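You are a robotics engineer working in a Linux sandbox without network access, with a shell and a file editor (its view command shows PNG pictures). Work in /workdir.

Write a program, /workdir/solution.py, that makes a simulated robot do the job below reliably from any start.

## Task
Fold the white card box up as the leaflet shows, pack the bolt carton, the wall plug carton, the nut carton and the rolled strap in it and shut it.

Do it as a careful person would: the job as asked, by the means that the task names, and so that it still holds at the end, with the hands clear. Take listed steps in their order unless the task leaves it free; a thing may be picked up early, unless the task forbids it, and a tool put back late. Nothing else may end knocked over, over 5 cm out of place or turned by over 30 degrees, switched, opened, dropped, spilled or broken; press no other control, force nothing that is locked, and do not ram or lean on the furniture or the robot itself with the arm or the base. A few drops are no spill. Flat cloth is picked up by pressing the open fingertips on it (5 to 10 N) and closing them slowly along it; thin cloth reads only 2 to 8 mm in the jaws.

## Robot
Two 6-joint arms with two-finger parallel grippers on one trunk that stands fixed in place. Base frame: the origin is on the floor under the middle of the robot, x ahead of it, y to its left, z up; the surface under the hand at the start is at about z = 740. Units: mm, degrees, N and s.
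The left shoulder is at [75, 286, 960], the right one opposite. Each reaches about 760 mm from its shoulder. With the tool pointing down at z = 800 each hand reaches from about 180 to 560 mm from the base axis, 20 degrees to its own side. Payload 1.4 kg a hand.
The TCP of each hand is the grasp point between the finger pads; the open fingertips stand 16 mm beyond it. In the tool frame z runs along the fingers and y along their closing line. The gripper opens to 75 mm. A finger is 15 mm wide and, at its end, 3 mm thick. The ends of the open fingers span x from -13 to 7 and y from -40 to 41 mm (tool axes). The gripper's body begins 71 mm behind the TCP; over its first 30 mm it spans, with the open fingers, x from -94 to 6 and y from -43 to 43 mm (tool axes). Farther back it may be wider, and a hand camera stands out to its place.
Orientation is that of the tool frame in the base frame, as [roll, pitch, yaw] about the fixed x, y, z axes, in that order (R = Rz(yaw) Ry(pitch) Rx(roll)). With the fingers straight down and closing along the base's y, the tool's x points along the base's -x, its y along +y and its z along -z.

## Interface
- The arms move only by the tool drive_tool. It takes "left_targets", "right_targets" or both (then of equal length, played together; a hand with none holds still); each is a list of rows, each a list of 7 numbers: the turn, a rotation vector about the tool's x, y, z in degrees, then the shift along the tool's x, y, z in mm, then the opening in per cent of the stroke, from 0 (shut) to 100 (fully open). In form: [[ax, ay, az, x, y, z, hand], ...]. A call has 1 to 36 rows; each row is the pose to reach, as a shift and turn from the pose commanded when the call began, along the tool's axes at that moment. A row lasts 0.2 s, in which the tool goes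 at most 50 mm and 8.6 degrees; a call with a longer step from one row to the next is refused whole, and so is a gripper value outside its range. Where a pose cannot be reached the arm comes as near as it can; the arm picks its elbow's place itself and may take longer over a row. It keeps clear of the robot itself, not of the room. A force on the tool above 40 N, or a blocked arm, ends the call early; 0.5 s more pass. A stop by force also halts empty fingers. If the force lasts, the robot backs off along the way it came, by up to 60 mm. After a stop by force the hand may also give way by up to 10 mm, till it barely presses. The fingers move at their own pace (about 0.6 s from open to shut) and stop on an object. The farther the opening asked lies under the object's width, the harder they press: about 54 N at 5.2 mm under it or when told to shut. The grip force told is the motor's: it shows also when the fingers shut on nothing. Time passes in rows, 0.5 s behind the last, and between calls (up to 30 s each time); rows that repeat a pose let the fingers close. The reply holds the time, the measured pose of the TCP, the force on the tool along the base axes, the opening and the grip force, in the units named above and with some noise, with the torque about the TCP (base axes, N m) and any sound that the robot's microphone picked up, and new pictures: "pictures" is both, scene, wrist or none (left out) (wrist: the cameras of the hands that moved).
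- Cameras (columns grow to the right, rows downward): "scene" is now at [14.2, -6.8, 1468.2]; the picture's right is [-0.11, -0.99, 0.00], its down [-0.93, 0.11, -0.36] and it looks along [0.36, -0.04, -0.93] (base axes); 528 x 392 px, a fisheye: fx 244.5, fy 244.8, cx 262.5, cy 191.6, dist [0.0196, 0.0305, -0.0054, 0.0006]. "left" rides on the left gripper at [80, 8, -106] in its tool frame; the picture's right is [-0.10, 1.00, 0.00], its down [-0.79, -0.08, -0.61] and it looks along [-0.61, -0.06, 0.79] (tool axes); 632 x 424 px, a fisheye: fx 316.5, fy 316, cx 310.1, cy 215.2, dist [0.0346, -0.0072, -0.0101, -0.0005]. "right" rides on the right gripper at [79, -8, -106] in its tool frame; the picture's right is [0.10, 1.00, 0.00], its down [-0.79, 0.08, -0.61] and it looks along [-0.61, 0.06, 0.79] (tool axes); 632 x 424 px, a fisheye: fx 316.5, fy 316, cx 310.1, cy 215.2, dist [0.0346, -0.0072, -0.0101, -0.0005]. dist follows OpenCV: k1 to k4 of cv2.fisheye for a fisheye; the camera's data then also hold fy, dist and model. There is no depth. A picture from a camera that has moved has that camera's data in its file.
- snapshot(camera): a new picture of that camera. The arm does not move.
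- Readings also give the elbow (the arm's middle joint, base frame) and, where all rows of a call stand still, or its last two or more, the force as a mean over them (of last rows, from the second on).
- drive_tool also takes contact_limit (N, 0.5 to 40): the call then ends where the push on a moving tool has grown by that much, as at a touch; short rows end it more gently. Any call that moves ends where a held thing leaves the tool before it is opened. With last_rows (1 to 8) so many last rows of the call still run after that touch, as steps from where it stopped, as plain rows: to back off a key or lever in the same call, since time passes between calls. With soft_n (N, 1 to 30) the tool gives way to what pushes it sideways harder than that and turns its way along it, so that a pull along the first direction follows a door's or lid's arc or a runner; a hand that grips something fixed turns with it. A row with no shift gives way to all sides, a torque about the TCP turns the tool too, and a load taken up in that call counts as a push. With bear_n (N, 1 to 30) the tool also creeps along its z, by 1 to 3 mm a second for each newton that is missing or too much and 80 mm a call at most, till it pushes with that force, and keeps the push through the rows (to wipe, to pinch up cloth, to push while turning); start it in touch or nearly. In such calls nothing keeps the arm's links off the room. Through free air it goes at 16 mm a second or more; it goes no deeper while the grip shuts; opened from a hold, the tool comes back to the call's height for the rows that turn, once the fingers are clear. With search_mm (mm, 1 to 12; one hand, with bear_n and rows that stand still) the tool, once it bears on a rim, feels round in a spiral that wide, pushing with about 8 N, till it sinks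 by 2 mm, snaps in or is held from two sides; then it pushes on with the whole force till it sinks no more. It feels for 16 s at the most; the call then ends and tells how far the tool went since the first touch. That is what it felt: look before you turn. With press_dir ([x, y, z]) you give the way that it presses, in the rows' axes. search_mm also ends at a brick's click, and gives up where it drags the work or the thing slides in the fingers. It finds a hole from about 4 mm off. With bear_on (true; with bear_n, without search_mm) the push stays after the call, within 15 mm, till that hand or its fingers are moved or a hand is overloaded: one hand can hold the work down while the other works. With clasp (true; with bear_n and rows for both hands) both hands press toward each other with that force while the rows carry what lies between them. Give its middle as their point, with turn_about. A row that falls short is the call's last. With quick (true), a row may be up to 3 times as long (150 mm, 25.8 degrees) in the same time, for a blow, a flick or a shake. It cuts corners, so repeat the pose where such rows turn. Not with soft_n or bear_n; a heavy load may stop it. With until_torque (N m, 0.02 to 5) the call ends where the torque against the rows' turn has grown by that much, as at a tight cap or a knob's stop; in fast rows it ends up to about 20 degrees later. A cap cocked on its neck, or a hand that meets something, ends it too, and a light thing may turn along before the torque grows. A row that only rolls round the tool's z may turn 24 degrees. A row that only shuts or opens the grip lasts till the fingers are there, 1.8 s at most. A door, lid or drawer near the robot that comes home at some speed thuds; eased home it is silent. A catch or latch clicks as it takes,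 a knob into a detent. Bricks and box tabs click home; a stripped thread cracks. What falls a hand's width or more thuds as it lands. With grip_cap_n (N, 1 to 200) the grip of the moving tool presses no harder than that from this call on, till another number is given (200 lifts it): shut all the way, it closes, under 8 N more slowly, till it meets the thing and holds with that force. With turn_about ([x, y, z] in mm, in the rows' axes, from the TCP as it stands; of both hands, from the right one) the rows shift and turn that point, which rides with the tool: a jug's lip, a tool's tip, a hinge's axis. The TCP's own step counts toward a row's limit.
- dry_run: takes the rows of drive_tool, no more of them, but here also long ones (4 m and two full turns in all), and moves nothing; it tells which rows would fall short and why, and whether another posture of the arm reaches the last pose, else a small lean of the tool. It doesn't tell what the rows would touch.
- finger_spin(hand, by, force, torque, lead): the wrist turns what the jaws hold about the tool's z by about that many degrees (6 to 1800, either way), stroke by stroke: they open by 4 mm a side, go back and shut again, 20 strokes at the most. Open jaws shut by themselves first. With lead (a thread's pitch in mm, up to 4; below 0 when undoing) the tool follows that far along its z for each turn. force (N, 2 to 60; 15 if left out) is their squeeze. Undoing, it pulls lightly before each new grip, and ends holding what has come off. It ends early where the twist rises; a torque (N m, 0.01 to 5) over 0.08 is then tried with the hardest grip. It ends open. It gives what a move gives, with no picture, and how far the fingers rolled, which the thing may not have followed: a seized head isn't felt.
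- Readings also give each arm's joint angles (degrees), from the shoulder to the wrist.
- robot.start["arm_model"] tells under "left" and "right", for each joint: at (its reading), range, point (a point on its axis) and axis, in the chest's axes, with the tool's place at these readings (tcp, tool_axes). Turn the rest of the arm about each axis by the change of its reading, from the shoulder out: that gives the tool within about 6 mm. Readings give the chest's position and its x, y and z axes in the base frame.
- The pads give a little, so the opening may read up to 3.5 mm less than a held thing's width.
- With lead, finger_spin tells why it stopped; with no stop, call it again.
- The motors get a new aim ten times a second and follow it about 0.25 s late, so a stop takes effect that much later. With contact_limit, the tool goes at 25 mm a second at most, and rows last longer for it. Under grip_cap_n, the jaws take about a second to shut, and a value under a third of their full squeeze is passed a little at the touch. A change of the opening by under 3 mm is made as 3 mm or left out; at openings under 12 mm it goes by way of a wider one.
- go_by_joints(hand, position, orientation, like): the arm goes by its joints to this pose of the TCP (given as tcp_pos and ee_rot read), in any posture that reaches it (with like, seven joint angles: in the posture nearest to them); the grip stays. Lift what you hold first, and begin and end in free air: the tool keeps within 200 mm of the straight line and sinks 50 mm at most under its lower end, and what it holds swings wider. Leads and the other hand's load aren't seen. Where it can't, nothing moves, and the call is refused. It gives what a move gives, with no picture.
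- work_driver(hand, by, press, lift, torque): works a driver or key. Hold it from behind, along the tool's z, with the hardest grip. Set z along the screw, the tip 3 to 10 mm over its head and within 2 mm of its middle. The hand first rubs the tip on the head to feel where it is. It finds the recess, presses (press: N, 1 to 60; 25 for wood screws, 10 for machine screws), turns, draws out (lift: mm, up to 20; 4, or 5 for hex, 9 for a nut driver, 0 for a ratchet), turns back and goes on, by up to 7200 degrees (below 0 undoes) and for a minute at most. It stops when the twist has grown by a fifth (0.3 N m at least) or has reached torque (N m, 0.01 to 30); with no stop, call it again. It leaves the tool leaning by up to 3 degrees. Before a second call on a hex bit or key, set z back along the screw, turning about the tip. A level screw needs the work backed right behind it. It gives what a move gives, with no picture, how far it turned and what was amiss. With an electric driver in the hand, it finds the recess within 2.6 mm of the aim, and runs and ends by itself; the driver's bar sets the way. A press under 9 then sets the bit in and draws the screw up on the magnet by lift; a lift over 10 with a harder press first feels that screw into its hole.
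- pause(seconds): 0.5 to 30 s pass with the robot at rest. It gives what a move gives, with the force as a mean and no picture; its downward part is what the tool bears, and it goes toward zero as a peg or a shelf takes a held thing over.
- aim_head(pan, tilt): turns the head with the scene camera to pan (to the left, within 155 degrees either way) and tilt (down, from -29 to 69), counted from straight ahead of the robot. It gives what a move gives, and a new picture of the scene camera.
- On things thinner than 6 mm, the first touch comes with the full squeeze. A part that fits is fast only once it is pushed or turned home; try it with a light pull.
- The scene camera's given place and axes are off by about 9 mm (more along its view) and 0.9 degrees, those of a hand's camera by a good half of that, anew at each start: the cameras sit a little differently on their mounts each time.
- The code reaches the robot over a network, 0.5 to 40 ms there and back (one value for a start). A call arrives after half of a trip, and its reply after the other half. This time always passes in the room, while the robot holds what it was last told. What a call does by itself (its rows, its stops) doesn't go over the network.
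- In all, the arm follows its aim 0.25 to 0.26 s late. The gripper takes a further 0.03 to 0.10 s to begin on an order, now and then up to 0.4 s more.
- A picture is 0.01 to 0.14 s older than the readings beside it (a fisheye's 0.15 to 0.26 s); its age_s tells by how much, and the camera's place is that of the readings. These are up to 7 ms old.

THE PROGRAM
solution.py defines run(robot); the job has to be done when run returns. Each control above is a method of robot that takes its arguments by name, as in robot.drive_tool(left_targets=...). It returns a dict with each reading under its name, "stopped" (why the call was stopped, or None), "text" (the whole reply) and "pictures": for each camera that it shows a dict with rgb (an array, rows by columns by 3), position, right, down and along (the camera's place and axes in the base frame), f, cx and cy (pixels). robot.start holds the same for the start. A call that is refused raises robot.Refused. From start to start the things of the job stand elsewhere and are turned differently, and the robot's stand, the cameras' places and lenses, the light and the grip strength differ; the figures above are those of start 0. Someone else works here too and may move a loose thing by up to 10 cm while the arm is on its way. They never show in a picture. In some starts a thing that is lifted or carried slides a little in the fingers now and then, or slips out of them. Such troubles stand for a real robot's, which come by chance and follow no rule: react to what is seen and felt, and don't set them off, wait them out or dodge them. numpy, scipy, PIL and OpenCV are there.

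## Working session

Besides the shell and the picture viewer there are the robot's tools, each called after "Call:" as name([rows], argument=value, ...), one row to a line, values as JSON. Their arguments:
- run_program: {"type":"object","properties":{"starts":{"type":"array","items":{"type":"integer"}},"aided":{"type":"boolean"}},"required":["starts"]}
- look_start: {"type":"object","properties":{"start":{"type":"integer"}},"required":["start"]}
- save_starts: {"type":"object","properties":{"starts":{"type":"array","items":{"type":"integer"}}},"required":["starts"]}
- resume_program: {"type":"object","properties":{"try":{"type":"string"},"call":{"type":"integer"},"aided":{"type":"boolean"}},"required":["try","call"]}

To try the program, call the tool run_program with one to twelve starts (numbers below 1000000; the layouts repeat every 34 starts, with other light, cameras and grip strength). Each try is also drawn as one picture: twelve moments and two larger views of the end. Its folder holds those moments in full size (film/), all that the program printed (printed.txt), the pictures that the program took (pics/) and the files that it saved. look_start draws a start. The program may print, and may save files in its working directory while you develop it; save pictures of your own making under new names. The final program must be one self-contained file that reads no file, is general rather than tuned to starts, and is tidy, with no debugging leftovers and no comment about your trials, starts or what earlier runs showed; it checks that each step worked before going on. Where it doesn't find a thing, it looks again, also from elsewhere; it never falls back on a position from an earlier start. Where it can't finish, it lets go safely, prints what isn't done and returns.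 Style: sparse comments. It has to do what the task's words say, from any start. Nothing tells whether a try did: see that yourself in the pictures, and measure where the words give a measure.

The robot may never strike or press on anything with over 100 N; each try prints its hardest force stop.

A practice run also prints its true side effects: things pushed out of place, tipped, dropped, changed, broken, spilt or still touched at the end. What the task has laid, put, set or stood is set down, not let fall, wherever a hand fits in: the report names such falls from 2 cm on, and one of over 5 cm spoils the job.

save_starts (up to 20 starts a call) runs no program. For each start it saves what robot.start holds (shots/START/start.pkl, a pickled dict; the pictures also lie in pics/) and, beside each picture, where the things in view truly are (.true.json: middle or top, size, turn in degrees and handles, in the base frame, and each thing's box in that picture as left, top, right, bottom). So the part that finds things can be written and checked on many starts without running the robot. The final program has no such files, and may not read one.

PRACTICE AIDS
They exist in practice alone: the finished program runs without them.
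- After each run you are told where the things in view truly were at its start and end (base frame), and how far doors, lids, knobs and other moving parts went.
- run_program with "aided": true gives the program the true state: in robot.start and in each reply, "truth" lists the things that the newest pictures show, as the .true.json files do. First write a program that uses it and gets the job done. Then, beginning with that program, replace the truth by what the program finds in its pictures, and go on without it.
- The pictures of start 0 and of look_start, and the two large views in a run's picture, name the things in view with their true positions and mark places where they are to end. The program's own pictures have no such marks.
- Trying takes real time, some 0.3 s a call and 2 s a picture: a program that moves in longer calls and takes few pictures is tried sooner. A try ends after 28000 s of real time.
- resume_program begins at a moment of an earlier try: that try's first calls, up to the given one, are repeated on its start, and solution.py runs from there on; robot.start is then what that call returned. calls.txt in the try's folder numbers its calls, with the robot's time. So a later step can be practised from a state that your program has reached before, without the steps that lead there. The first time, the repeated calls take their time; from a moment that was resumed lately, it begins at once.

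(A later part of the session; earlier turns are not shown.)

```bash
cd /workdir && sed -n 1,430p src/f_steps.py
```

```text
# Getting ready

def find_edge(view, bench):
    """Where the bench's front edge lies: the first line across at which the wood gives way to something darker."""
    x, y = np.meshgrid(np.arange(460, 120, -3.0), np.arange(-450, 600, 10.0), indexing='ij')
    uv = view.project(np.stack([x, y, bench + 0 * x], -1))
    level, wood = np.log(sample(view.rgb[..., 0] + 10.0, uv, 255)), sample(view.likeness('wood'), uv, 0) > 0
    drops = ((level[:-6] - level[6:] > 0.18) & wood[:-6]).mean(1)
    first = np.argmax(drops > min(0.28, 0.55 * drops.max()))
    return x[first + 3 + drops[first:first + 6].argmax(), 0]


def survey(job):
    """Finds the blank, the board with the fittings and the bench's edge."""
    for arm in job.arms:
        job.park(arm)
    for pan, tilt in ((0, 60), (25, 66), (-25, 66), (0, 45)):
        job.call('aim_head', pan=pan, tilt=tilt)
        job.wait(0.5)
        view, belief = job.view('scene'), job.belief.copy()
        belief['box'] = 430, 150, 0
        job.search(belief, view, 300, np.arange(-180, 180, 6))
        belief.loosen('box', [15, 15, 1])
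        if belief.fit([view])[1] > 0.5:
            job.belief = belief
            return take_stock(job)
    raise Failed('the flat box is nowhere to be seen')


def take_stock(job):
    view, bench = job.view('scene'), job.belief['bench']
    score, board = view.find('board', [BOARD], [480, -120, bench + BOARD_HEIGHT], 330, 6, np.arange(0, 180, 6), 18)
    if score < 0.25:
        raise Failed('the board with the fittings is nowhere to be seen')
    job.board, job.edge = board, find_edge(view, bench)
    for name in ITEMS:
        job.spot(name, view, job.board[:3, 3], 150)


def calibrate(job, arm, poses):
    """Looks at the blank from several sides, to learn the errors of the arm's readings and of its camera."""
    for p, lean, heading, camera in poses:
        T = job.at(p, aim(lean, heading, camera))
        if ease(arm, [T]) > 0:
            job.travel(arm, T, STROKE)
            job.belief.fit_fingers(job.view(arm.h))
            job.look(arm.h, stray=0.2)


def ease(arm, path):
    """Least margin that the arm has along a path."""
    q, worst = arm.solve(path[0]), 99
    for T in path:
        if q is None:
            return -99
        q, miss = arm.chain.ik(T, q)
        worst = min(worst, (q - arm.chain.lo).min(), (arm.chain.hi - q).min(), q[2] - 35, 99 - 99 * miss,
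                    plate_gap(arm_beads(arm.chain, q, 40)) - 6)
    return worst


def outward(job, arm, p):
    """Heading from the shoulder to a point, in the box's frame, and how far that is."""
    way = p[:2] - arm.chain.point[0, :2]
    return azimuth(way) - yaw_of(job.frame), np.linalg.norm(way)


def hold(job, arm, p, R, force, opening=0, against=(0, 0, 0)):
    """Presses the fingertips on the flat card, braced against a push that is to come."""
    if arm.busy:
        arm.lift(20)
    job.approach(arm, lambda: job.at([*p, 20], R), opening)
    forces = [-k * force * UP for k in (0.1, 0.5, 1)] + [job.along(against) - force * UP]
    arm.move([job.at([*p, CARD], R)] * 4, force=forces, step=8)


def clear_of_board(job, outlines, x, y, yaw):
    """The first place from y on where the outlines, given in the box's frame, lie clear of the board."""
    points = np.vstack([np.linspace(o[:, :2], np.roll(o[:, :2], 1, 0), 12).reshape(-1, 2) for o in outlines])
    while outline_distance(apply(job.board, BOARD)[:, :2], points @ rz(yaw)[:2, :2].T + [x, y]).min() < 20:
        y += 4
    return x, y, yaw


def drag_blank(job, within, near_work=False):
    """Slides the blank to where both arms can work on it, clear of the leaflet or, for work on its near side, of the robot."""
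    left = job.left
    room = [p[3] for p in PANELS.values()] + [rectangle(70, 40) + [-20, -185, 0]]
    x = np.clip(386, job.edge + 45, None if near_work else job.edge + 155)
    goal = pose([*clear_of_board(job, room, x, 245, 0)[:2], job.belief['bench']])
    limits = iter(within * np.array([1, 1, 1.2, 1.5, 2, 2.5, 3]))

    def there():
        limit = next(limits)
        return np.linalg.norm(job.frame[:2, 3] - goal[:2, 3]) < limit and abs(yaw_of(job.frame)) < 0.3 * limit

    def drag(attempt):
        heading, far = outward(job, left, job.frame[:3, 3])
        hold(job, left, [0, 0], aim(np.interp(far, [400, 560], [0, 28]), heading / 2, 180 + heading / 2), 14, STROKE)
        start, end = left.goal, goal @ inv(job.frame) @ left.goal
        # The blank turns only while it slides, so a short way gets a detour.
        short = np.linalg.norm(end[:3, 3] - start[:3, 3]) < 50 and abs(yaw_of(job.frame)) > 2
        end = turn(end[:3, 3], UP, np.clip(-0.4 * yaw_of(job.frame), -3, 3)) @ end
        for T in [pose(50 * ALONG) @ blend(start, end, 0.8)] * int(short) + [end]:
            left.move([left.goal, T], force=6.5 * unit(T[:3, 3] - left.goal[:3, 3]) - 14 * UP, step=14, still=1)
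        job.belief.reset('box', [*goal[:2, 3], 0], [9, 9, 4])
        left.move(end, force=-14 * UP)
        left.lift(90)

    def check():
        job.look('left', 'scene')
        return there()
    if not there():
        if job.right.busy:
            job.right.lift(20)
        job.park(job.right)
        job.insist('the box could not be brought within reach', left, drag, check, 6)


def prepare(job):
    heading, _ = outward(job, job.left, job.frame[:3, 3])
    calibrate(job, job.left, [((-50, 40, 160), 10, heading, 180), ((-60, 40, 80), 10, heading, 120),
                              ((-40, 80, 80), 35, heading, 200), ((-40, 120, 90), 20, heading - 40, 250)])
    drag_blank(job, 10, True)
    calibrate(job, job.left, [((100, 0, 70), 8, 180, 90), ((0, 30, 70), 35, -90, 180), ((-90, 0, 70), 8, 0, 90),
                              ((0, 170, 80), 45, -30, 240)])
    job.park(job.left)
    calibrate(job, job.right, [((-30, -170, 160), 20, 70, 180), ((-60, -130, 70), 40, 20, 180),
                               ((-60, -150, 70), 25, 55, 250), ((-30, -110, 80), 50, 75, 165),
                               ((-70, -150, 70), 16, 90, 180)])
    job.park(job.right)
    job.look('scene', stray=0.2)
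    take_stock(job)


# The sides and their ears

def radial(s, angle):
    return np.array([s * np.cos(np.radians(angle)), 0, np.sin(np.radians(angle))])


def lower_tip(R, opening=STROKE):
    """The open fingertip that is nearer to the bench."""
    return np.array([0, -np.sign(R[2, 1]) * opening / 2, 16])


def catch(job, arm, edge, inward, R, push, attempt):
    """Sets a fingertip on the bench beside a flat panel. Gives the plan that presses it to the panel's edge and
    starts to rise, so that friction takes the edge along."""
    tip, depth = lower_tip(R), (-4, -6, -3, -8)[attempt % 4]
    beside = np.r_[(edge - (7 + 2 * (attempt % 3)) * inward)[:2], 0]
    job.approach(arm, lambda: job.at(beside + 16 * UP, R, tip), STROKE)
    arm.move(job.at(beside + depth * UP, R, tip), step=9, point=tip, still=1)
    rows = [(depth, f) for f in (3, 6, 9)] + [(z, np.interp(z, [0, 6], [10, push])) for z in np.r_[depth:3, 4, 6]]
    return [(job.at([*edge[:2], z], R, tip), STROKE, job.along(f * inward + max(z, 0) / 4 * UP)) for z, f in rows]


def lift_side(job, arm, s, hinge, attempt):
    out, R, push = s * ACROSS, aim(6, 90 + 90 * s, 90), 16 + min(attempt, 3)
    tip = lower_tip(R)

    def at(angle, clear=0):
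        return job.at(hinge + 53 * radial(s, angle) - 2 * UP + clear * out, R, tip)

    def force(angle):
        return job.along(min(angle / 2.6, 5) * radial(s, angle + 90) - np.interp(angle, [28, 48], [push, 8]) * radial(s, 0.8 * angle))
    plan = catch(job, arm, hinge + 53 * out, -out, R, push, attempt)
    arm.play(plan + [(at(t), STROKE, force(t)) for t in range(10, 47, 3)], step=8, point=tip, still=2)
    clear = job.at(hinge + 53 * radial(s, 28) + 12 * out + 40 * UP, aim(-s * 5, 180, 90), tip)
    arm.move([at(40, 3), at(28, 8), at(28, 12), clear], point=tip, still=2)


def bend_side(job, arm, s, hinge, start, most):
    """Pushes a raised side over, well past upright, since it springs back."""
    out, R = s * ACROSS, aim(8, 90 + 90 * s, 90)
    low = min(16, 53 * np.sin(np.radians(start)))

    def opening(angle):
        return np.interp(angle, [70, 120], [STROKE, 25])

    def tip(angle):
        return np.array([0, np.sign(R[:, 1] @ out) * opening(angle) / 2, 16])

    def at(angle, shift=0):
        at_edge = 53 * radial(s, angle) - R[:, 2] * low / R[2, 2]
        on_face = 37 * radial(s, angle) + 1.5 * radial(s, angle - 90)
        return job.at(hinge + at_edge + np.clip((angle - 65) / 20, 0, 1) * (on_face - at_edge) + shift, R, tip(angle))

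    def force(angle):
        return job.along(-3 * np.clip((80 - angle) / 55, 0, 1) * radial(s, angle / 2)
                         + np.interp(angle, [25, 50, 135, 150], [0, 3, 3, 6]) * radial(s, angle + 90))
    job.travel(arm, at(start, 9 * out + (low + 8) * UP), opening(start))
    angles = np.r_[np.linspace(start, 136, int((136 - start) / 7) + 2), np.linspace(138, most, 7)]
    arm.play([(at(start, 9 * out), opening(start), np.zeros(3))] + [(at(t), opening(t), force(t)) for t in angles],
             step=9, point=tip(most), still=2)
    job.wait(5)
    arm.play([(at(t), opening(t), np.zeros(3)) for t in (120, 100, 80, 74)], step=35, still=1)
    arm.move(pose(60 * UP) @ arm.goal, still=2)


def fold_sides(job):
    left, right = job.arms
    for s, name in ((-1, 'near side'), (1, 'far side')):
        def act(attempt):
            if job.angles[name] < 14:
                spot, R = ([4, 0], aim(48, 54, 147)) if s > 0 else ([5, -50], aim(54, 77, 170))
                hold(job, right, spot, R, 25, against=6 * s * ACROSS)
                lift_side(job, left, s, np.array([s * 101.5, 15 + 15 * s, CARD / 2]), attempt)
            else:
                hold(job, right, [-5, -57], aim(54, 77, 170), 22)
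                bend_side(job, left, s, np.array([s * 101.5, 5 + 5 * s, CARD / 2]), job.angles[name], 150 + attempt)

        def check():
            job.look('left', unknown={name: (0, 90)})
            return job.angles[name] > 76
        if job.angles[name] <= 76:
            drag_blank(job, 12 if s > 0 and job.edge < 230 else 16, s < 0)
            job.travel(left, job.at([s * 130, 30 + 30 * s, 100], aim(0, 0, 90)), STROKE)
            job.insist(f'the {name} is not folded up', left, act, check, 8)
    job.travel(left, job.at([100, 90, 110], aim(0, 0, 120)), 36)
    right.lift(20)


def fold_ear(job, arm, s, t, side, ear, most=152):
    x, z = s * t * ALONG, -s * ACROSS
    grasp = place([s * 134, t * (106 if s < 0 else 118), CARD / 2], np.array([x, np.cross(z, x), z]).T)

    def at(angle, back=0, upright=None):
        angles = {side: upright or (job.angles[side] + 87) / 2, ear: angle}
        return unfold(job.frame, angles)[ear] @ grasp @ pose([0, 0, -back])
    job.approach(arm, lambda: at(job.angles[ear], 32), 36, loose={side: 2, ear: 2})
    start = job.angles[ear]
    arm.move(at(start), still=1)
    arm.grip(0)
    arm.move([pose(-1.5 * UP) @ at(a, 0, 86) for a in np.linspace(start, most, 29)], still=2)
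    job.wait(4)
    arm.move([at(a) for a in np.linspace(most, 88, 10)])
    arm.grip(30)
    arm.move(at(88, 45), still=2)


def fold_ears(job):
    left = job.left
    drag_blank(job, 30)
    for R in (aim(lean, 75, 165) for lean in (48, 44, 40, 36)):
        hand = hand_beads(0)
        if block_gap(np.c_[apply(job.at([10, -174, CARD], R), hand[:, :3]), hand[:, 3]], job.blocks()) > 4:
            break
    hold(job, job.right, [10, -174], R, 22)
    for s, end in ((1, 'far'), (-1, 'near')):
        for t, which in ((1, 'back'), (-1, 'front')):
            side, ear = f'{end} side', f'{end} {which} ear'

            def check():
                job.look('left', unknown={ear: (0, 90)}, loose={side: 3})
                return job.angles[ear] > 78
            if job.angles[ear] <= 78:
                job.insist(f'the {ear} is not folded in', left, lambda _: fold_ear(job, left, s, t, side, ear), check)
    job.right.lift(20)


# The double front wall

FRONT = -15  # where along the wall the right hand works


def on_front(wall, top, inner, r, panel='inner'):
    """Point on the outer face of the wall or the inner wall, r from that panel's crease."""
    return apply(unfold(np.eye(4), dict(wall=wall, top=top, inner=inner))[panel], PANELS[panel][1] * [0, 1, 0] - r * ALONG)


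def lift_front(job, arm, attempt, push=14, rise=77):
    R = aim(16, 90, 180)
    tip = lower_tip(R)

    def at(height, clear=0):
        v = -187.5 + 1.25 * (111 - np.sqrt(111 ** 2 - height ** 2)) - clear
        return job.at([-20, v, height], aim(16 + 8 * height / rise, 90, 180), tip)
    plan = catch(job, arm, np.array([-20, -187.5, 0]), ALONG, R, push, attempt)
    plan += [(at(h), STROKE, job.along([0, np.interp(h, [40, rise], [push, 5]), 2])) for h in range(14, rise + 1, 7)]
    arm.play(plan, step=9, point=tip, still=5)
    arm.move([at(0.7 * rise, 8), at(0.5 * rise, 25), at(0.6 * rise, 30)], point=tip, still=2)


def crease_top(job, arm, pin):
    """Bends the inner wall up while the other hand pins the outer wall."""
    plan = []
    for angle in np.linspace(28, 104, 12):
        lean = np.interp(angle, [30, 70], [46, 52])
        p = on_front(0, angle - 8, 8, 51) + 12 * rx(-max(angle, 104 - lean)) @ ALONG + FRONT * ACROSS
        force = np.interp(angle, [28, 53], [1, 3.5]) * rx(-angle) @ UP + ALONG
        plan.append((job.at(p, rx(lean) @ aim(0, 0, 180), [0, 3, 16]), 0, job.along(force)))
    under = plan[0][0]
    job.travel(arm, pose(job.along([0, -25, 12])) @ under, 0)
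    arm.move([pose(job.along([0, -12, 0])) @ under, under], step=14, still=1)
    R = aim(35, -90, 180)
    pin.lift(20)
    pin.move([job.at([-22, -40, 35], R), job.at([-22, -105, 28], R)])
    pin.move([job.at([-22, -107, CARD], R)] * 3, force=np.outer([0.1, 0.5, 1], -18 * UP), step=6)
    try:
        arm.play(plan, still=1)
        job.wait(3)
        arm.play([(T, 0, np.zeros(3)) for T, _, _ in plan[:0:-2]])
        arm.move(pose(job.along([0, -35, 15])) @ arm.goal)
    finally:
        pin.move([pin.goal, job.at([-22, -100, 25], R), job.at([-20, -40, 35], R)])


def roll_plan(job, wall, top, inner):
    """Closed fingers raise the wall; then they open, one bears on the wall and the other curls the inner wall over."""
    plan = []

    def add(p, lean, gap, corner, push, down):
        R = rx(lean) @ aim(42 * np.clip((52 - lean) / 35, 0, 1) * (gap > 0), 0, 180)
        tip = [5 * np.clip((52 - lean) / 10, 0, 1) * (gap > 0), gap / 2 + corner, 16]
        plan.append((job.at(p + FRONT * ACROSS, R, tip), gap, job.along([0, push, -down])))
    for angle in np.linspace(wall, 86, 11):
        lean, force = np.interp(angle, [30, 70], [48, 52]), np.interp(angle, [wall, max(wall + 9, 45)], [1, 3.5])
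        p, down = on_front(angle, 0, 0, 52.9, 'wall'), rx(-max(angle, 104 - lean)) @ ALONG
        p = p + down * min(9, (p[2] - 2.5) / -down[2], 3 + (angle - wall) / 7 + wall / 3)
        add(p, lean, 0, 3, force * np.sin(np.radians(angle)) + 2, -force * np.cos(np.radians(angle)) * (angle > wall))
    add(on_front(85, 0, 0, 52, 'wall'), 52, 8, 3, 2, 0)
    # wall, top, inner, place on the inner wall, push, press
    keys = np.array([(84, top, inner, -4, 2, 0), (82, top + 9, inner + 3, 14, 2, 1), (82, top + 16, inner + 6, 32, 2, 2),
                     (82, 85, max(16, inner + 8), 35, 2, 3), (86, 88, max(46, inner + 12), 36, 2, 4),
                     (90, 82, 78, 37, 2, 3), (90, 88, 92, 37, 1, 1)], float)
    for j, (a, b) in enumerate(zip(keys, keys[1:])):
        n = int(max(np.abs(b - a)[:3].max(), (b - a)[:3].sum(), (b - a)[3] * 1.3) / 7) + 1
        for t in np.arange(j > 0, n + 1) / n:
            wall, top, inner, r, push, down = a + t * (b - a)
            p, behind = on_front(wall, top, inner, r), on_front(wall, 0, 0, 42, 'wall')
            lean = np.clip(np.degrees(np.arctan2(*(p - behind)[:0:-1])), 2, 52)
            corner = np.interp(wall + top + inner + lean, [170, 190], [3, 0])
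            gap = (p - (behind if lean > 2.1 else on_front(wall, 0, 0, 52.9, 'wall'))) @ rx(lean) @ ALONG - corner
            add(p, lean, gap, corner, push, down)
    return plan


def roll_front(job, arm):
    plan = roll_plan(job, *(max(job.angles[name], 0) for name in ('wall', 'top', 'inner')))
    job.travel(arm, pose(job.along([0, -40, 12])) @ plan[0][0], 0)
    arm.move(pose(job.along([0, -12, 0])) @ plan[0][0])
    # The fingers stay a little open until they are down, or they would seize the wall too high.
    slack = [max(0, 24 - gap) * (k > len(plan) - 6) for k, (_, gap, _) in enumerate(plan)]
    arm.play([(pose(job.along(s / 2 * ALONG)) @ T, gap + s, F) for (T, gap, F), s in zip(plan, slack)], still=3)
    # The tabs scrape on the floor; lifting the pinched wall lets them slide to their slots.
    for rise in (3, 6, 9, 12):
        arm.move(pose(rise * UP) @ plan[-1][0], 6, still=2)
        if arm.gap < 12:
            break
    arm.move(plan[-1][0], force=-2 * UP)


def lock_tabs(job, arm, pincher, attempt):
    """Presses on the top of the pinched wall, so that the tabs drop into their slots as the pinch opens."""
    R, spot = aim(8, 180, 90), np.array([68, -72.5 + (0, 3, -3)[attempt % 3], 57])
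    clicks = job.clicks
    for name, angle in (('wall', 89.5), ('top', 74), ('inner', 105)):
        job.belief.reset(name, angle, 1)
    if arm.busy:
        arm.lift(20)
    job.approach(arm, lambda: job.at(spot + 22 * UP, R), 0, stray=2, loose={'near side': 3, 'far side': 3})
    arm.move([job.at(spot, R)] * 2, force=[-3 * UP, -8 * UP], step=8, still=1)
    for force in (8, 14, 20):
        arm.move(arm.goal, force=-force * UP)
        pincher.grip(16 if job.clicks == clicks else 30, 4)
        if job.clicks > clicks:
            break
        pincher.grip(3)
    pincher.grip(30)
    arm.move([arm.goal] * 2, force=[-14 * UP, -20 * UP], still=3)
    arm.lift(50)


def fold_front(job):
    left, right = job.arms

    def pin_floor():
        if not left.busy:
            hold(job, left, [-15, 22], aim(22, -90, 180), 23, against=-4 * ALONG)

    def start(attempt):
        pin_floor()
        if job.angles['wall'] < 9 and job.angles['top'] < 30:
            lift_front(job, right, attempt)
        else:
            crease_top(job, right, left)

    def started():
        job.look('right', unknown={'wall': (0, 28), 'top': (0, 60)}, loose={'inner': 2})
        return job.angles['top'] > 35

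    def roll(attempt):
        if job.angles['top'] + job.angles['inner'] > 160:
            take_wall(job, right, FRONT, 42)
        else:
            pin_floor()
            job.clicks = 0
            roll_front(job, right)
        if 7 < right.gap < 17:
            lock_tabs(job, left, right, attempt)
        right.grip(30)
        right.move([right.goal @ pose([0, 0, -30]), pose(35 * UP) @ right.goal @ pose([0, 0, -30])], still=2)

    def locked():
        job.belief['wall'] = 89
        if not left.busy:
            job.travel(left, job.at([20, 50, 110], aim(22, -90, 180)), 0)
        job.travel(right, job.at([-40, -130, 130], aim(25, 70, 190)), 60)
        standing = {'wall': (89, 89), 'top': (87, 88) if job.clicks else (71, 73), 'inner': (92, 93) if job.clicks else (105, 107)}
        sprung = {'wall': (10, 55), 'top': (49, 51), 'inner': (0, 60)}
        job.look('right', 'scene', stray=2, unknown=[standing, sprung], loose={'near side': 3, 'far side': 3})
        job.clicks *= job.angles['top'] + job.angles['inner'] > 160
        return job.clicks > 0
    drag_blank(job, 30)
    if job.angles['top'] <= 35:
        job.travel(right, job.at([-20, -200, 70], aim(16, 90, 180)), STROKE)
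        job.insist('the front wall is not folded up', right, start, started, 8)
        job.clicks = 0
    if not job.clicks:
        job.insist("the inner wall's tabs have not clicked home", right, roll, locked, 5)
    for name, angle in (('wall', 89.5), ('top', 88), ('inner', 91.5)):
        job.belief.reset(name, angle, 0.2)
    job.park(right)


# Back wall and lid
```

```bash
cd /workdir && sed -n 430,860p src/f_steps.py
```

```text
def wall_grasp(u, lean):
    return place([u, -73.3, 27], aim(lean, 0, 180))


def take_wall(job, arm, u, lean):
    """Grips the front wall, to steer the box by it."""
    grasp = wall_grasp(u, lean)
    for _ in range(3):
        job.approach(arm, lambda: job.frame @ pose(48 * UP) @ grasp, 32, stray=2)
        arm.move(job.frame @ grasp, still=1, contact_limit=20)
        arm.grip(3)
        if 6 < arm.gap < 17:
            job.grasp = grasp
            return
        arm.grip(32)
        arm.lift(50)
    raise Failed('the front wall could not be gripped')


def steer(job, arm, x=None, y=None, yaw=None, tilt=0):
    """Slides the gripped box over the bench, or tips it forward."""
    was = np.r_[job.belief['box'], job.belief['tilt']]
    goal = np.array([*(was[:3] if x is None else (x, y, yaw)), tilt])
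    path = [pose([s[0], s[1], job.belief['bench']], rz(s[2])) @ turn(PIVOT, ACROSS, s[3]) @ job.grasp
            for s in np.linspace(was, goal, 6 if x is None else 14)]
    job.belief.reset('box', goal[:3], [3, 3, 1.5] if x is None else [6, 6, 3])
    job.belief.reset('tilt', tilt, 2 if tilt else 0.5)
    arm.move(path, force=-(1 if tilt else 2.5) * UP, still=2)


def let_go(job, arm):
    arm.grip(26)
    arm.lift(60)
    job.belief.reset('tilt', 0, 0.05)


def hand_over(job):
    """The left hand brings the box to where the right one can take it."""
    take_wall(job, job.left, 0, 0)
    steer(job, job.left, max(420, job.edge + 65), 190, 0)
    let_go(job, job.left)
    job.look('left', stray=3)
    job.travel(job.left, pose([330, 430, 900], aim(30, -40, 220)), 0)


def seize(job, u=-45, lean=36):
    """Sees to it that the right hand holds the box by its front wall."""
    if not job.right.busy:
        if ease(job.right, [pose(h * UP) @ job.frame @ wall_grasp(u, lean) for h in (48, 0)]) < 6:
            hand_over(job)
        take_wall(job, job.right, u, lean)


def raise_back(job, arm, holder):
    """Tips the box so that the lid comes off the bench, reaches under it and sweeps it upright."""
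    footing = job.belief.footing

    def at(back, lid):
        both = back + lid
        heading = np.interp(both, [40, 130], [-30, -88])
        R = footing[:3, :3] @ aim(np.interp(both, [40, 130], [56, 48]), heading, heading + 270)
        point = [np.interp(both, [60, 130], [-10, 15]), np.interp(both, [50, 70, 120], [292, 270, 220]), 0]
        return touching(unfold(footing, dict(back=back, lid=lid, flap=2)), 'flap' if both < 70 else 'lid', point, R)
    start = max(20, job.angles['back'] - 8)
    if job.angles['back'] < 28:
        steer(job, holder, tilt=20)
    job.travel(arm, pose(footing[:3, :3] @ [-15, 55, 0]) @ at(start, 6), 0)
    arm.move(at(start, 6), still=1)
    steer(job, holder)
    arm.move([at(angle, 8) for angle in np.linspace(start, 89, 12)], step=20, still=2)
    job.wait(4)
    arm.move([at(*angles) for angles in ((75, 6), (65, 4), (55, 2), (44, 0), (33, 0))], still=1)
    job.belief.reset('back', 40, 5)
    arm.move(pose(footing[:3, :3] @ [-10, 50, 0]) @ arm.goal, still=2)


def fold_back(job):
    left, right = job.arms
    hand_over(job)
    seize(job, -55, 40)

    def check():
        job.look('scene', 'left', 'right', stray=3, unknown={'back': (0, 45)}, loose={'lid': 2, 'flap': 2})
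        return job.angles['back'] > 33
    if job.angles['back'] <= 33:
        job.insist('the back wall is not folded up', left, lambda _: raise_back(job, left, right), check, 3)
    job.park(left)


def fold_wing(job, arm, s, wing, most=148):
    z = rz(-10 * s) @ -ALONG
    y = -s * unit(np.cross(z, ACROSS))
    grasp = place([s * 131, 232, CARD / 2], np.array([np.cross(y, z), y, z]).T)

    def at(angle, back=0):
        return unfold(job.frame, {**job.angles, wing: angle})[wing] @ grasp @ pose([0, 0, -back])
    job.approach(arm, lambda: at(job.angles[wing], 48), 60, loose={'back': 2, 'lid': 2, wing: 2})
    start = job.angles[wing]
    arm.move(at(start), still=1)
    arm.grip(0)
    arm.move([at(a) for a in np.linspace(start, most, 29)], still=2)
    job.wait(4)
    arm.move([at(a) for a in np.linspace(most, 88, 10)])
    arm.grip(30)
    arm.move(at(88, 55), still=2)


def fold_wings(job):
    left, right = job.arms
    seize(job, -55, 40)
    steer(job, right, 400, 215, 60)
    steer(job, right, tilt=20)
    job.look('scene', 'right', loose={'back': 3, 'lid': 2})
    for s, wing in ((-1, 'near wing'), (1, 'far wing')):
        def check():
            job.look('left', 'scene', unknown={wing: (0, 90)}, loose={'back': 2, 'lid': 2, 'tilt': 1})
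            return job.angles[wing] > 79
        if job.angles[wing] <= 79:
            job.insist(f'the {wing} is not folded in', left, lambda n: fold_wing(job, left, s, wing, 148 + 3 * n), check)
    job.park(left)
    steer(job, right)


def bend_flap(job, arm):
    """Pinches the flap, and with it creases first the lid and then the flap itself."""
    z, names = rz(22) @ -ALONG, ('back', 'lid', 'flap')
    grasp = place([-10, 293, CARD / 2], np.array([np.cross(-UP, z), -UP, z]).T)

    def at(angles, back=0):
        return unfold(job.frame, dict(zip(names, angles)))['flap'] @ grasp @ pose([0, 0, -back])
    job.approach(arm, lambda: at([job.angles[n] for n in names], 42), 50, loose={'back': 2, 'lid': 2, 'flap': 2})
    now = [job.angles[n] for n in names]
    arm.move(at(now), still=1)
    arm.grip(0)
    for angles, seconds in (((32, 64, 10), 3), ((28, 24, 50), 0), ((25, 20, 105), 3), ((30, 26, 59), 0)):
        arm.move([at(between_them) for between_them in np.linspace(now, angles, 16)], still=1)
        now = angles
        if seconds:
            job.wait(seconds)
    arm.grip(30)
    arm.move(at(now, 50), still=2)


def fold_flap(job):
    left, right = job.arms
    seize(job, -55, 40)
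    steer(job, right, 425, 210, 28)
    job.look('scene', 'right', loose={'back': 3, 'lid': 2})

    def check():
        job.look('left', 'scene', unknown={'lid': (0, 28), 'flap': (0, 59)}, loose={'back': 6})
        return job.angles['flap'] > 45
    job.insist('the flap is not folded in', left, lambda _: bend_flap(job, left), check, 3)
    job.park(left)


# Packing

def search_item(job, name):
    """Looks for an item from the head, first with the arm where it is, then with the arm out of the way."""
    for reach in (160, 420):
        at = job.items.get(name, job.board)[:3, 3]
        if job.spot(name, job.view('scene'), at, reach):
            return
        job.park(job.right)
    for lean, heading in ((10, 20), (25, 45), (30, 0)):
        job.travel(job.right, place([350, -120, 930], aim(lean, heading, 180 + heading)), STROKE)
        if job.spot(name, job.view('right'), at, 300):
            return
    raise Failed(f'the {name} is nowhere to be seen')


def grasp_options(job, name, grasp):
    """The margin and the pose of the easiest way to take an item."""
    turns = (0, 180) if len(ITEMS[name][0]) == 4 else range(0, 360, 30)
    poses = [job.items[name] @ pose(R=rz(angle)) @ grasp for angle in turns]
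    return max(((ease(job.right, [pose(70 * UP) @ T, T]), T) for T in poses), key=lambda option: option[0])


def hover(job, name, target, opening):
    """Brings the right hand over an item and makes sure of where that lies."""
    for _ in range(4):
        T = target()
        job.travel(job.right, T, opening)
        if not job.spot(name, job.view('right'), job.items[name][:3, 3], 130):
            search_item(job, name)
        elif np.linalg.norm(target()[:3, 3] - T[:3, 3]) < 15:
            return
    raise Failed(f'the {name} does not keep still')


def pull(job, name):
    """Draws an item that lies too far out toward the robot, by a fingertip near the far edge of its top."""
    arm = job.right
    shoulder = arm.chain.point[0, :2]

    def on_top():
        item = job.items[name]
        heading = azimuth(item[:2, 3] - shoulder)
        line = item[:3, 3] + np.outer(np.arange(20), rz(heading) @ ACROSS)
        p = line[outline_distance(apply(item, ITEMS[name][0])[:, :2], line[:, :2]) < -3][-1]
        return place(p + ITEM_HEIGHT * UP, aim(np.interp(np.linalg.norm(p[:2] - shoulder), [520, 730], [15, 56]), heading, heading + 90))
    hover(job, name, lambda: pose(40 * UP) @ on_top(), 0)
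    p = job.items[name][:3, 3]
    spots = apply(job.board, [(u, v, 0) for u in (-45, 0, 45) for v in range(-100, 101, 20)])
    cost = np.maximum(np.linalg.norm(spots[:, :2] - shoulder, axis=1), 450) + 0.3 * np.linalg.norm(spots - p, axis=1)
    way, T = (spots[cost.argmin()] - p) * [1, 1, 0], on_top()
    arm.move([T] * 3, force=np.outer([0.1, 0.5, 1], -8 * UP), step=8)
    job.items[name] = pose(way) @ job.items[name]
    arm.move([T, pose(way) @ T], force=4 * unit(way + 1e-6) - 8 * UP, step=14, still=1)
    arm.move(arm.goal, force=-6 * UP)
    arm.lift(60)
    arm.grip(STROKE)
    if not job.spot(name, job.view('right'), job.items[name][:3, 3], 130):
        search_item(job, name)


def ferry(job, name, grasp, T):
    """Carries the held item to above a pose, low over the bench and just high enough over the box's walls."""
    arm, outline = job.right, ITEMS[name][0]
    rim = np.linspace(outline, np.roll(outline, 1, 0), 5).reshape(-1, 3)
    path = [arm.goal] + [arm.chain.fk(q)[0] for q in between(arm.aimed, arm.solve(pose(70 * UP) @ T), 2)]
    for G in path:
        apart = outline_distance(PANELS['floor'][3], apply(inv(job.frame) @ G @ inv(grasp), rim)[:, :2]).min()
        G[2, 3] = job.belief['bench'] + grasp[2, 3] + np.interp(apart, [35, 70], [76, 49])
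    arm.move(path[0], step=15)
    job.items[name] = path[len(path) // 2] @ inv(grasp)
    arm.move(path, still=2)
    job.items[name] = arm.goal @ inv(grasp)


def lower(arm, T):
    """Lowers the held item until it rests on something."""
    with contextlib.suppress(Stopped):
        arm.move([pose((arm.goal[2, 3] - T[2, 3] - 8) * UP) @ T, T], step=15, still=2, force=[0 * UP, -UP], contact_limit=12)


def carry(job, name):
    arm, (_, width, slot) = job.right, ITEMS[name]

    def in_box():
        return job.frame @ pose([*slot, CARD]) @ grasp
    for lean in range(8, 46, 4):
        grasp = place([3, 0, 8], aim(lean, 0, 180))
        if ease(arm, [pose(80 * UP) @ in_box(), in_box()]) > 10:
            break
    else:
        raise Failed('the box is out of reach')
    if grasp_options(job, name, grasp)[0] < 6:
        return pull(job, name)
    hover(job, name, lambda: pose(55 * UP) @ grasp_options(job, name, grasp)[1], min(STROKE, width + 34))
    source = grasp_options(job, name, grasp)[1]
    arm.move([pose(30 * UP) @ source, source], step=15, still=2, contact_limit=15)
    arm.grip(ITEM_HEIGHT - 7, 4)
    if min(abs(arm.gap - width), abs(arm.gap - ITEM_HEIGHT - 1)) > 5:
        arm.grip(STROKE)
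        return arm.lift(70)
    job.carried = name
    ferry(job, name, grasp, in_box())
    try:
        job.look('right', stray=2)
        lower(arm, in_box())
    finally:
        if arm.busy and arm.tool[2, 3] > in_box()[2, 3] + 12:
            ferry(job, name, grasp, source)
            lower(arm, source)
        job.items[name], job.carried = arm.tool @ inv(grasp), None
        arm.grip(arm.gap + 11)
        arm.lift(85)


def is_packed(job, name):
    """Whether the item lies on the box's floor, by what was last seen of it."""
    p = np.abs(apply(inv(job.frame) @ job.items[name], ITEMS[name][0])).max(0)
    return p[0] < 102 and p[1] < 76


def pack(job):
    arm = job.right
    seize(job)
    steer(job, arm, *clear_of_board(job, [PANELS['floor'][3]], max(360, job.edge + 80), 90, 37))
    let_go(job, arm)
    job.look('right', 'scene', stray=3, loose={'back': 2, 'lid': 2})
    for name in job.unpacked:
        search_item(job, name)
    for name in sorted(job.unpacked, key=lambda n: np.linalg.norm(job.items[n][:2, 3] - arm.chain.point[0, :2])):
        def check():
            if not job.spot(name, job.view('right'), job.items[name][:3, 3], 130):
                search_item(job, name)
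            return is_packed(job, name)
        if not is_packed(job, name):
            job.insist(f'the {name} is not in the box', arm, lambda _: carry(job, name), check, 8)
        job.unpacked.remove(name)
        del job.items[name]


# Shutting

def on_lid(job, back, lid, r):
    """Pose, opening and force with which one finger bears on the lid while the other backs the wall."""
    poses, R = unfold(job.frame, dict(back=back, lid=lid)), job.frame[:3, :3] @ aim(52, -90, 180)
    push = 110 / (r + 50 * (back < 88)) * (poses['lid'][:3, 2] - 0.4 * poses['lid'][:3, 1])
    return touching(poses, 'lid', [0, 129.9 + r, 0], R, 62, [0, -31, 16]), 62, push


def lower_lid(job, arm, backer):
    """Brings the lid most of the way down, while the other hand keeps the box from sliding."""
    v, tip = job.along(ALONG), np.array([0, -31, 16])
    stop = job.at([0, -79, 36], aim(56, 60, 150))
    job.travel(backer, pose(-20 * v) @ stop, 0)
    backer.move(stop, force=1.5 * v, step=10, still=1)
    back, lid = job.angles['back'], job.angles['lid']
    low = max(58, lid + 3)
    plan = [on_lid(job, *state) for state in np.r_[np.linspace((back, lid, 70), (90, min(lid + 10, low), 52), 14),
                                                   np.linspace((90, min(lid + 13, low), 51), (90, low, 43), 8)]]
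    job.travel(arm, pose(30 * v) @ plan[0][0], plan[0][1])
    arm.play(plan[:7], point=tip)
    backer.move(stop, force=3.5 * v)
    arm.play(plan[7:], point=tip, still=2)
    backer.move([stop, pose(-45 * v) @ stop], step=15)


def tuck_flap(job, arm, holder, attempt, opening=31):
    """One finger bends the flap in, the other then takes the lid down until the flap is behind the front wall."""
    R = aim(46, 84, 174)
    tip = lower_tip(R, opening)

    def at(lid, flap, push, down=0):
        p = apply(unfold(np.eye(4), dict(back=90, lid=lid, flap=flap))['flap'], [0, 301, 0])
        return job.at(p, R, tip), opening, job.along(push * unit([0, 76.6, 55] - p) - down * UP)
    if attempt:
        holder.move(on_lid(job, 90, 58, 43)[0], force=on_lid(job, 90, 58, 43)[2], point=holder.point, step=8)
    job.travel(arm, pose(job.along([0, -45, 10])) @ at(60, 57, 0)[0], opening)
    job.belief.reset('back', 89, 2)
    job.belief.reset('lid', 59, 5)
    job.look(arm.h, 'scene', stray=3, loose={'flap': 3 + 5 * attempt})
    lid, flap, push = job.angles['lid'], job.angles['flap'], 7 + attempt
    plan = [at(lid, flap, 0), at(lid, flap + 6, 3), at(lid, flap + 16, 5), at(lid, 85, push), at(lid, 98, push),
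            at(max(lid, 63), 112, push), at(max(lid, 68), 112, push, 1), at(74, 112, push, 2), at(80, 112, push, 3)]
    arm.move(plan[0][0] @ pose([0, 0, -20]))
    arm.play(plan, point=tip, still=2)
    holder.move(pose(-13 * UP) @ holder.goal, force=holder.push - 2 * UP, point=holder.point, still=1)
    arm.move([arm.goal, arm.goal @ pose([0, 0, -45])], point=tip, step=10, still=2)


def press_lid(job, arm, holder):
    path = [touching(unfold(job.frame, dict(back=90, lid=lid)), 'lid', [0, 240, 0], job.frame[:3, :3] @ aim(36, 70, 160))
            for lid in (56, 72, 83, 88, 88)]
    if holder.busy:
        arm.move(pose((path[0][2, 3] - arm.goal[2, 3]) * UP) @ arm.goal, 0)
    else:
        job.park(holder)
        job.travel(arm, path[0], 0)
    arm.move(path, force=np.outer([0, 0, 2, 2.5, 3], job.along([0, -0.5, -1])), step=14, still=3)
    if holder.busy:
        holder.move([holder.goal, holder.goal @ pose([0, 0, -60])], point=holder.point)
    arm.lift(90)


def shut(job):
    left, right = job.arms

    def is_tucked():
        return job.angles['flap'] > 80 and job.angles['back'] + job.angles['lid'] > 158

    def check_flap():
        job.belief.reset('back', 87, 2)
        job.look('right', 'scene', stray=2, unknown=[{'lid': (77, 88), 'flap': (90, 92)}, {'lid': (60, 75), 'flap': (50, 65)}])
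        return is_tucked()

    def close(attempt):
        if not is_tucked():
            if job.angles['flap'] < 45:
                fold_flap(job)
            seize(job)
            steer(job, right, *clear_of_board(job, [PANELS['floor'][3]], max(410, job.edge + 65), 170, 4))
            let_go(job, right)
            job.look('right', 'scene', stray=3, loose={'back': 3, 'lid': 3, 'flap': 3})
            lower_lid(job, left, right)
            job.insist('the flap is not tucked in', right, lambda n: tuck_flap(job, right, left, n), check_flap)
        press_lid(job, right, left)

    def is_shut():
        """Seen from behind, a lid that is ajar stands out against the bench."""
        if left.busy:
            job.back_off(left)
        job.park(right)
        job.travel(left, job.at([0, 70, 150], aim(10, -90, 130)), STROKE)
        job.look('left', stray=3, unknown=[{'back': (88, 88), 'lid': (77, 92), 'flap': (87, 87)},
                                           {'back': (32, 60), 'lid': (24, 50), 'flap': (20, 65)}])
        return job.angles['back'] + job.angles['lid'] > 175
    job.insist('the lid is not shut', right, close, is_shut, 3)


STEPS = [(survey, 'finding the things'), (prepare, 'laying the blank ready'), (fold_sides, 'the sides'),
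         (fold_ears, 'the ears'), (fold_front, 'the front wall'), (fold_back, 'the back wall'),
         (fold_wings, "the lid's wings"), (fold_flap, "the lid's flap"), (pack, 'packing'), (shut, 'shutting the lid')]


def withdraw(job):
    """Lets go of everything and takes both hands away."""
    for arm in job.arms:
        try:
            if arm is job.right and arm.busy and job.belief['tilt'] > 5:
                steer(job, arm)
            if arm.busy:
                job.back_off(arm)
            job.park(arm)
        except (Failed, job.robot.Refused) as trouble:
            print(f'The {arm.h} arm stays where it is: {trouble}.')
    job.belief.reset('tilt', 0, 0.05)


def run(robot):
    """Each step picks up where things stand, so after a setback it is simply begun again."""
    job, steps, setbacks = Job(robot), list(STEPS), 0
    while steps:
        try:
            steps[0][0](job)
            del steps[0]
        except (Failed, robot.Refused) as trouble:
            withdraw(job)
            setbacks += 1
            if setbacks > 4:
                print(f'Stopped: {trouble}. Not done: ' + ', '.join(what for _, what in steps) + '.')
                return
    withdraw(job)
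```

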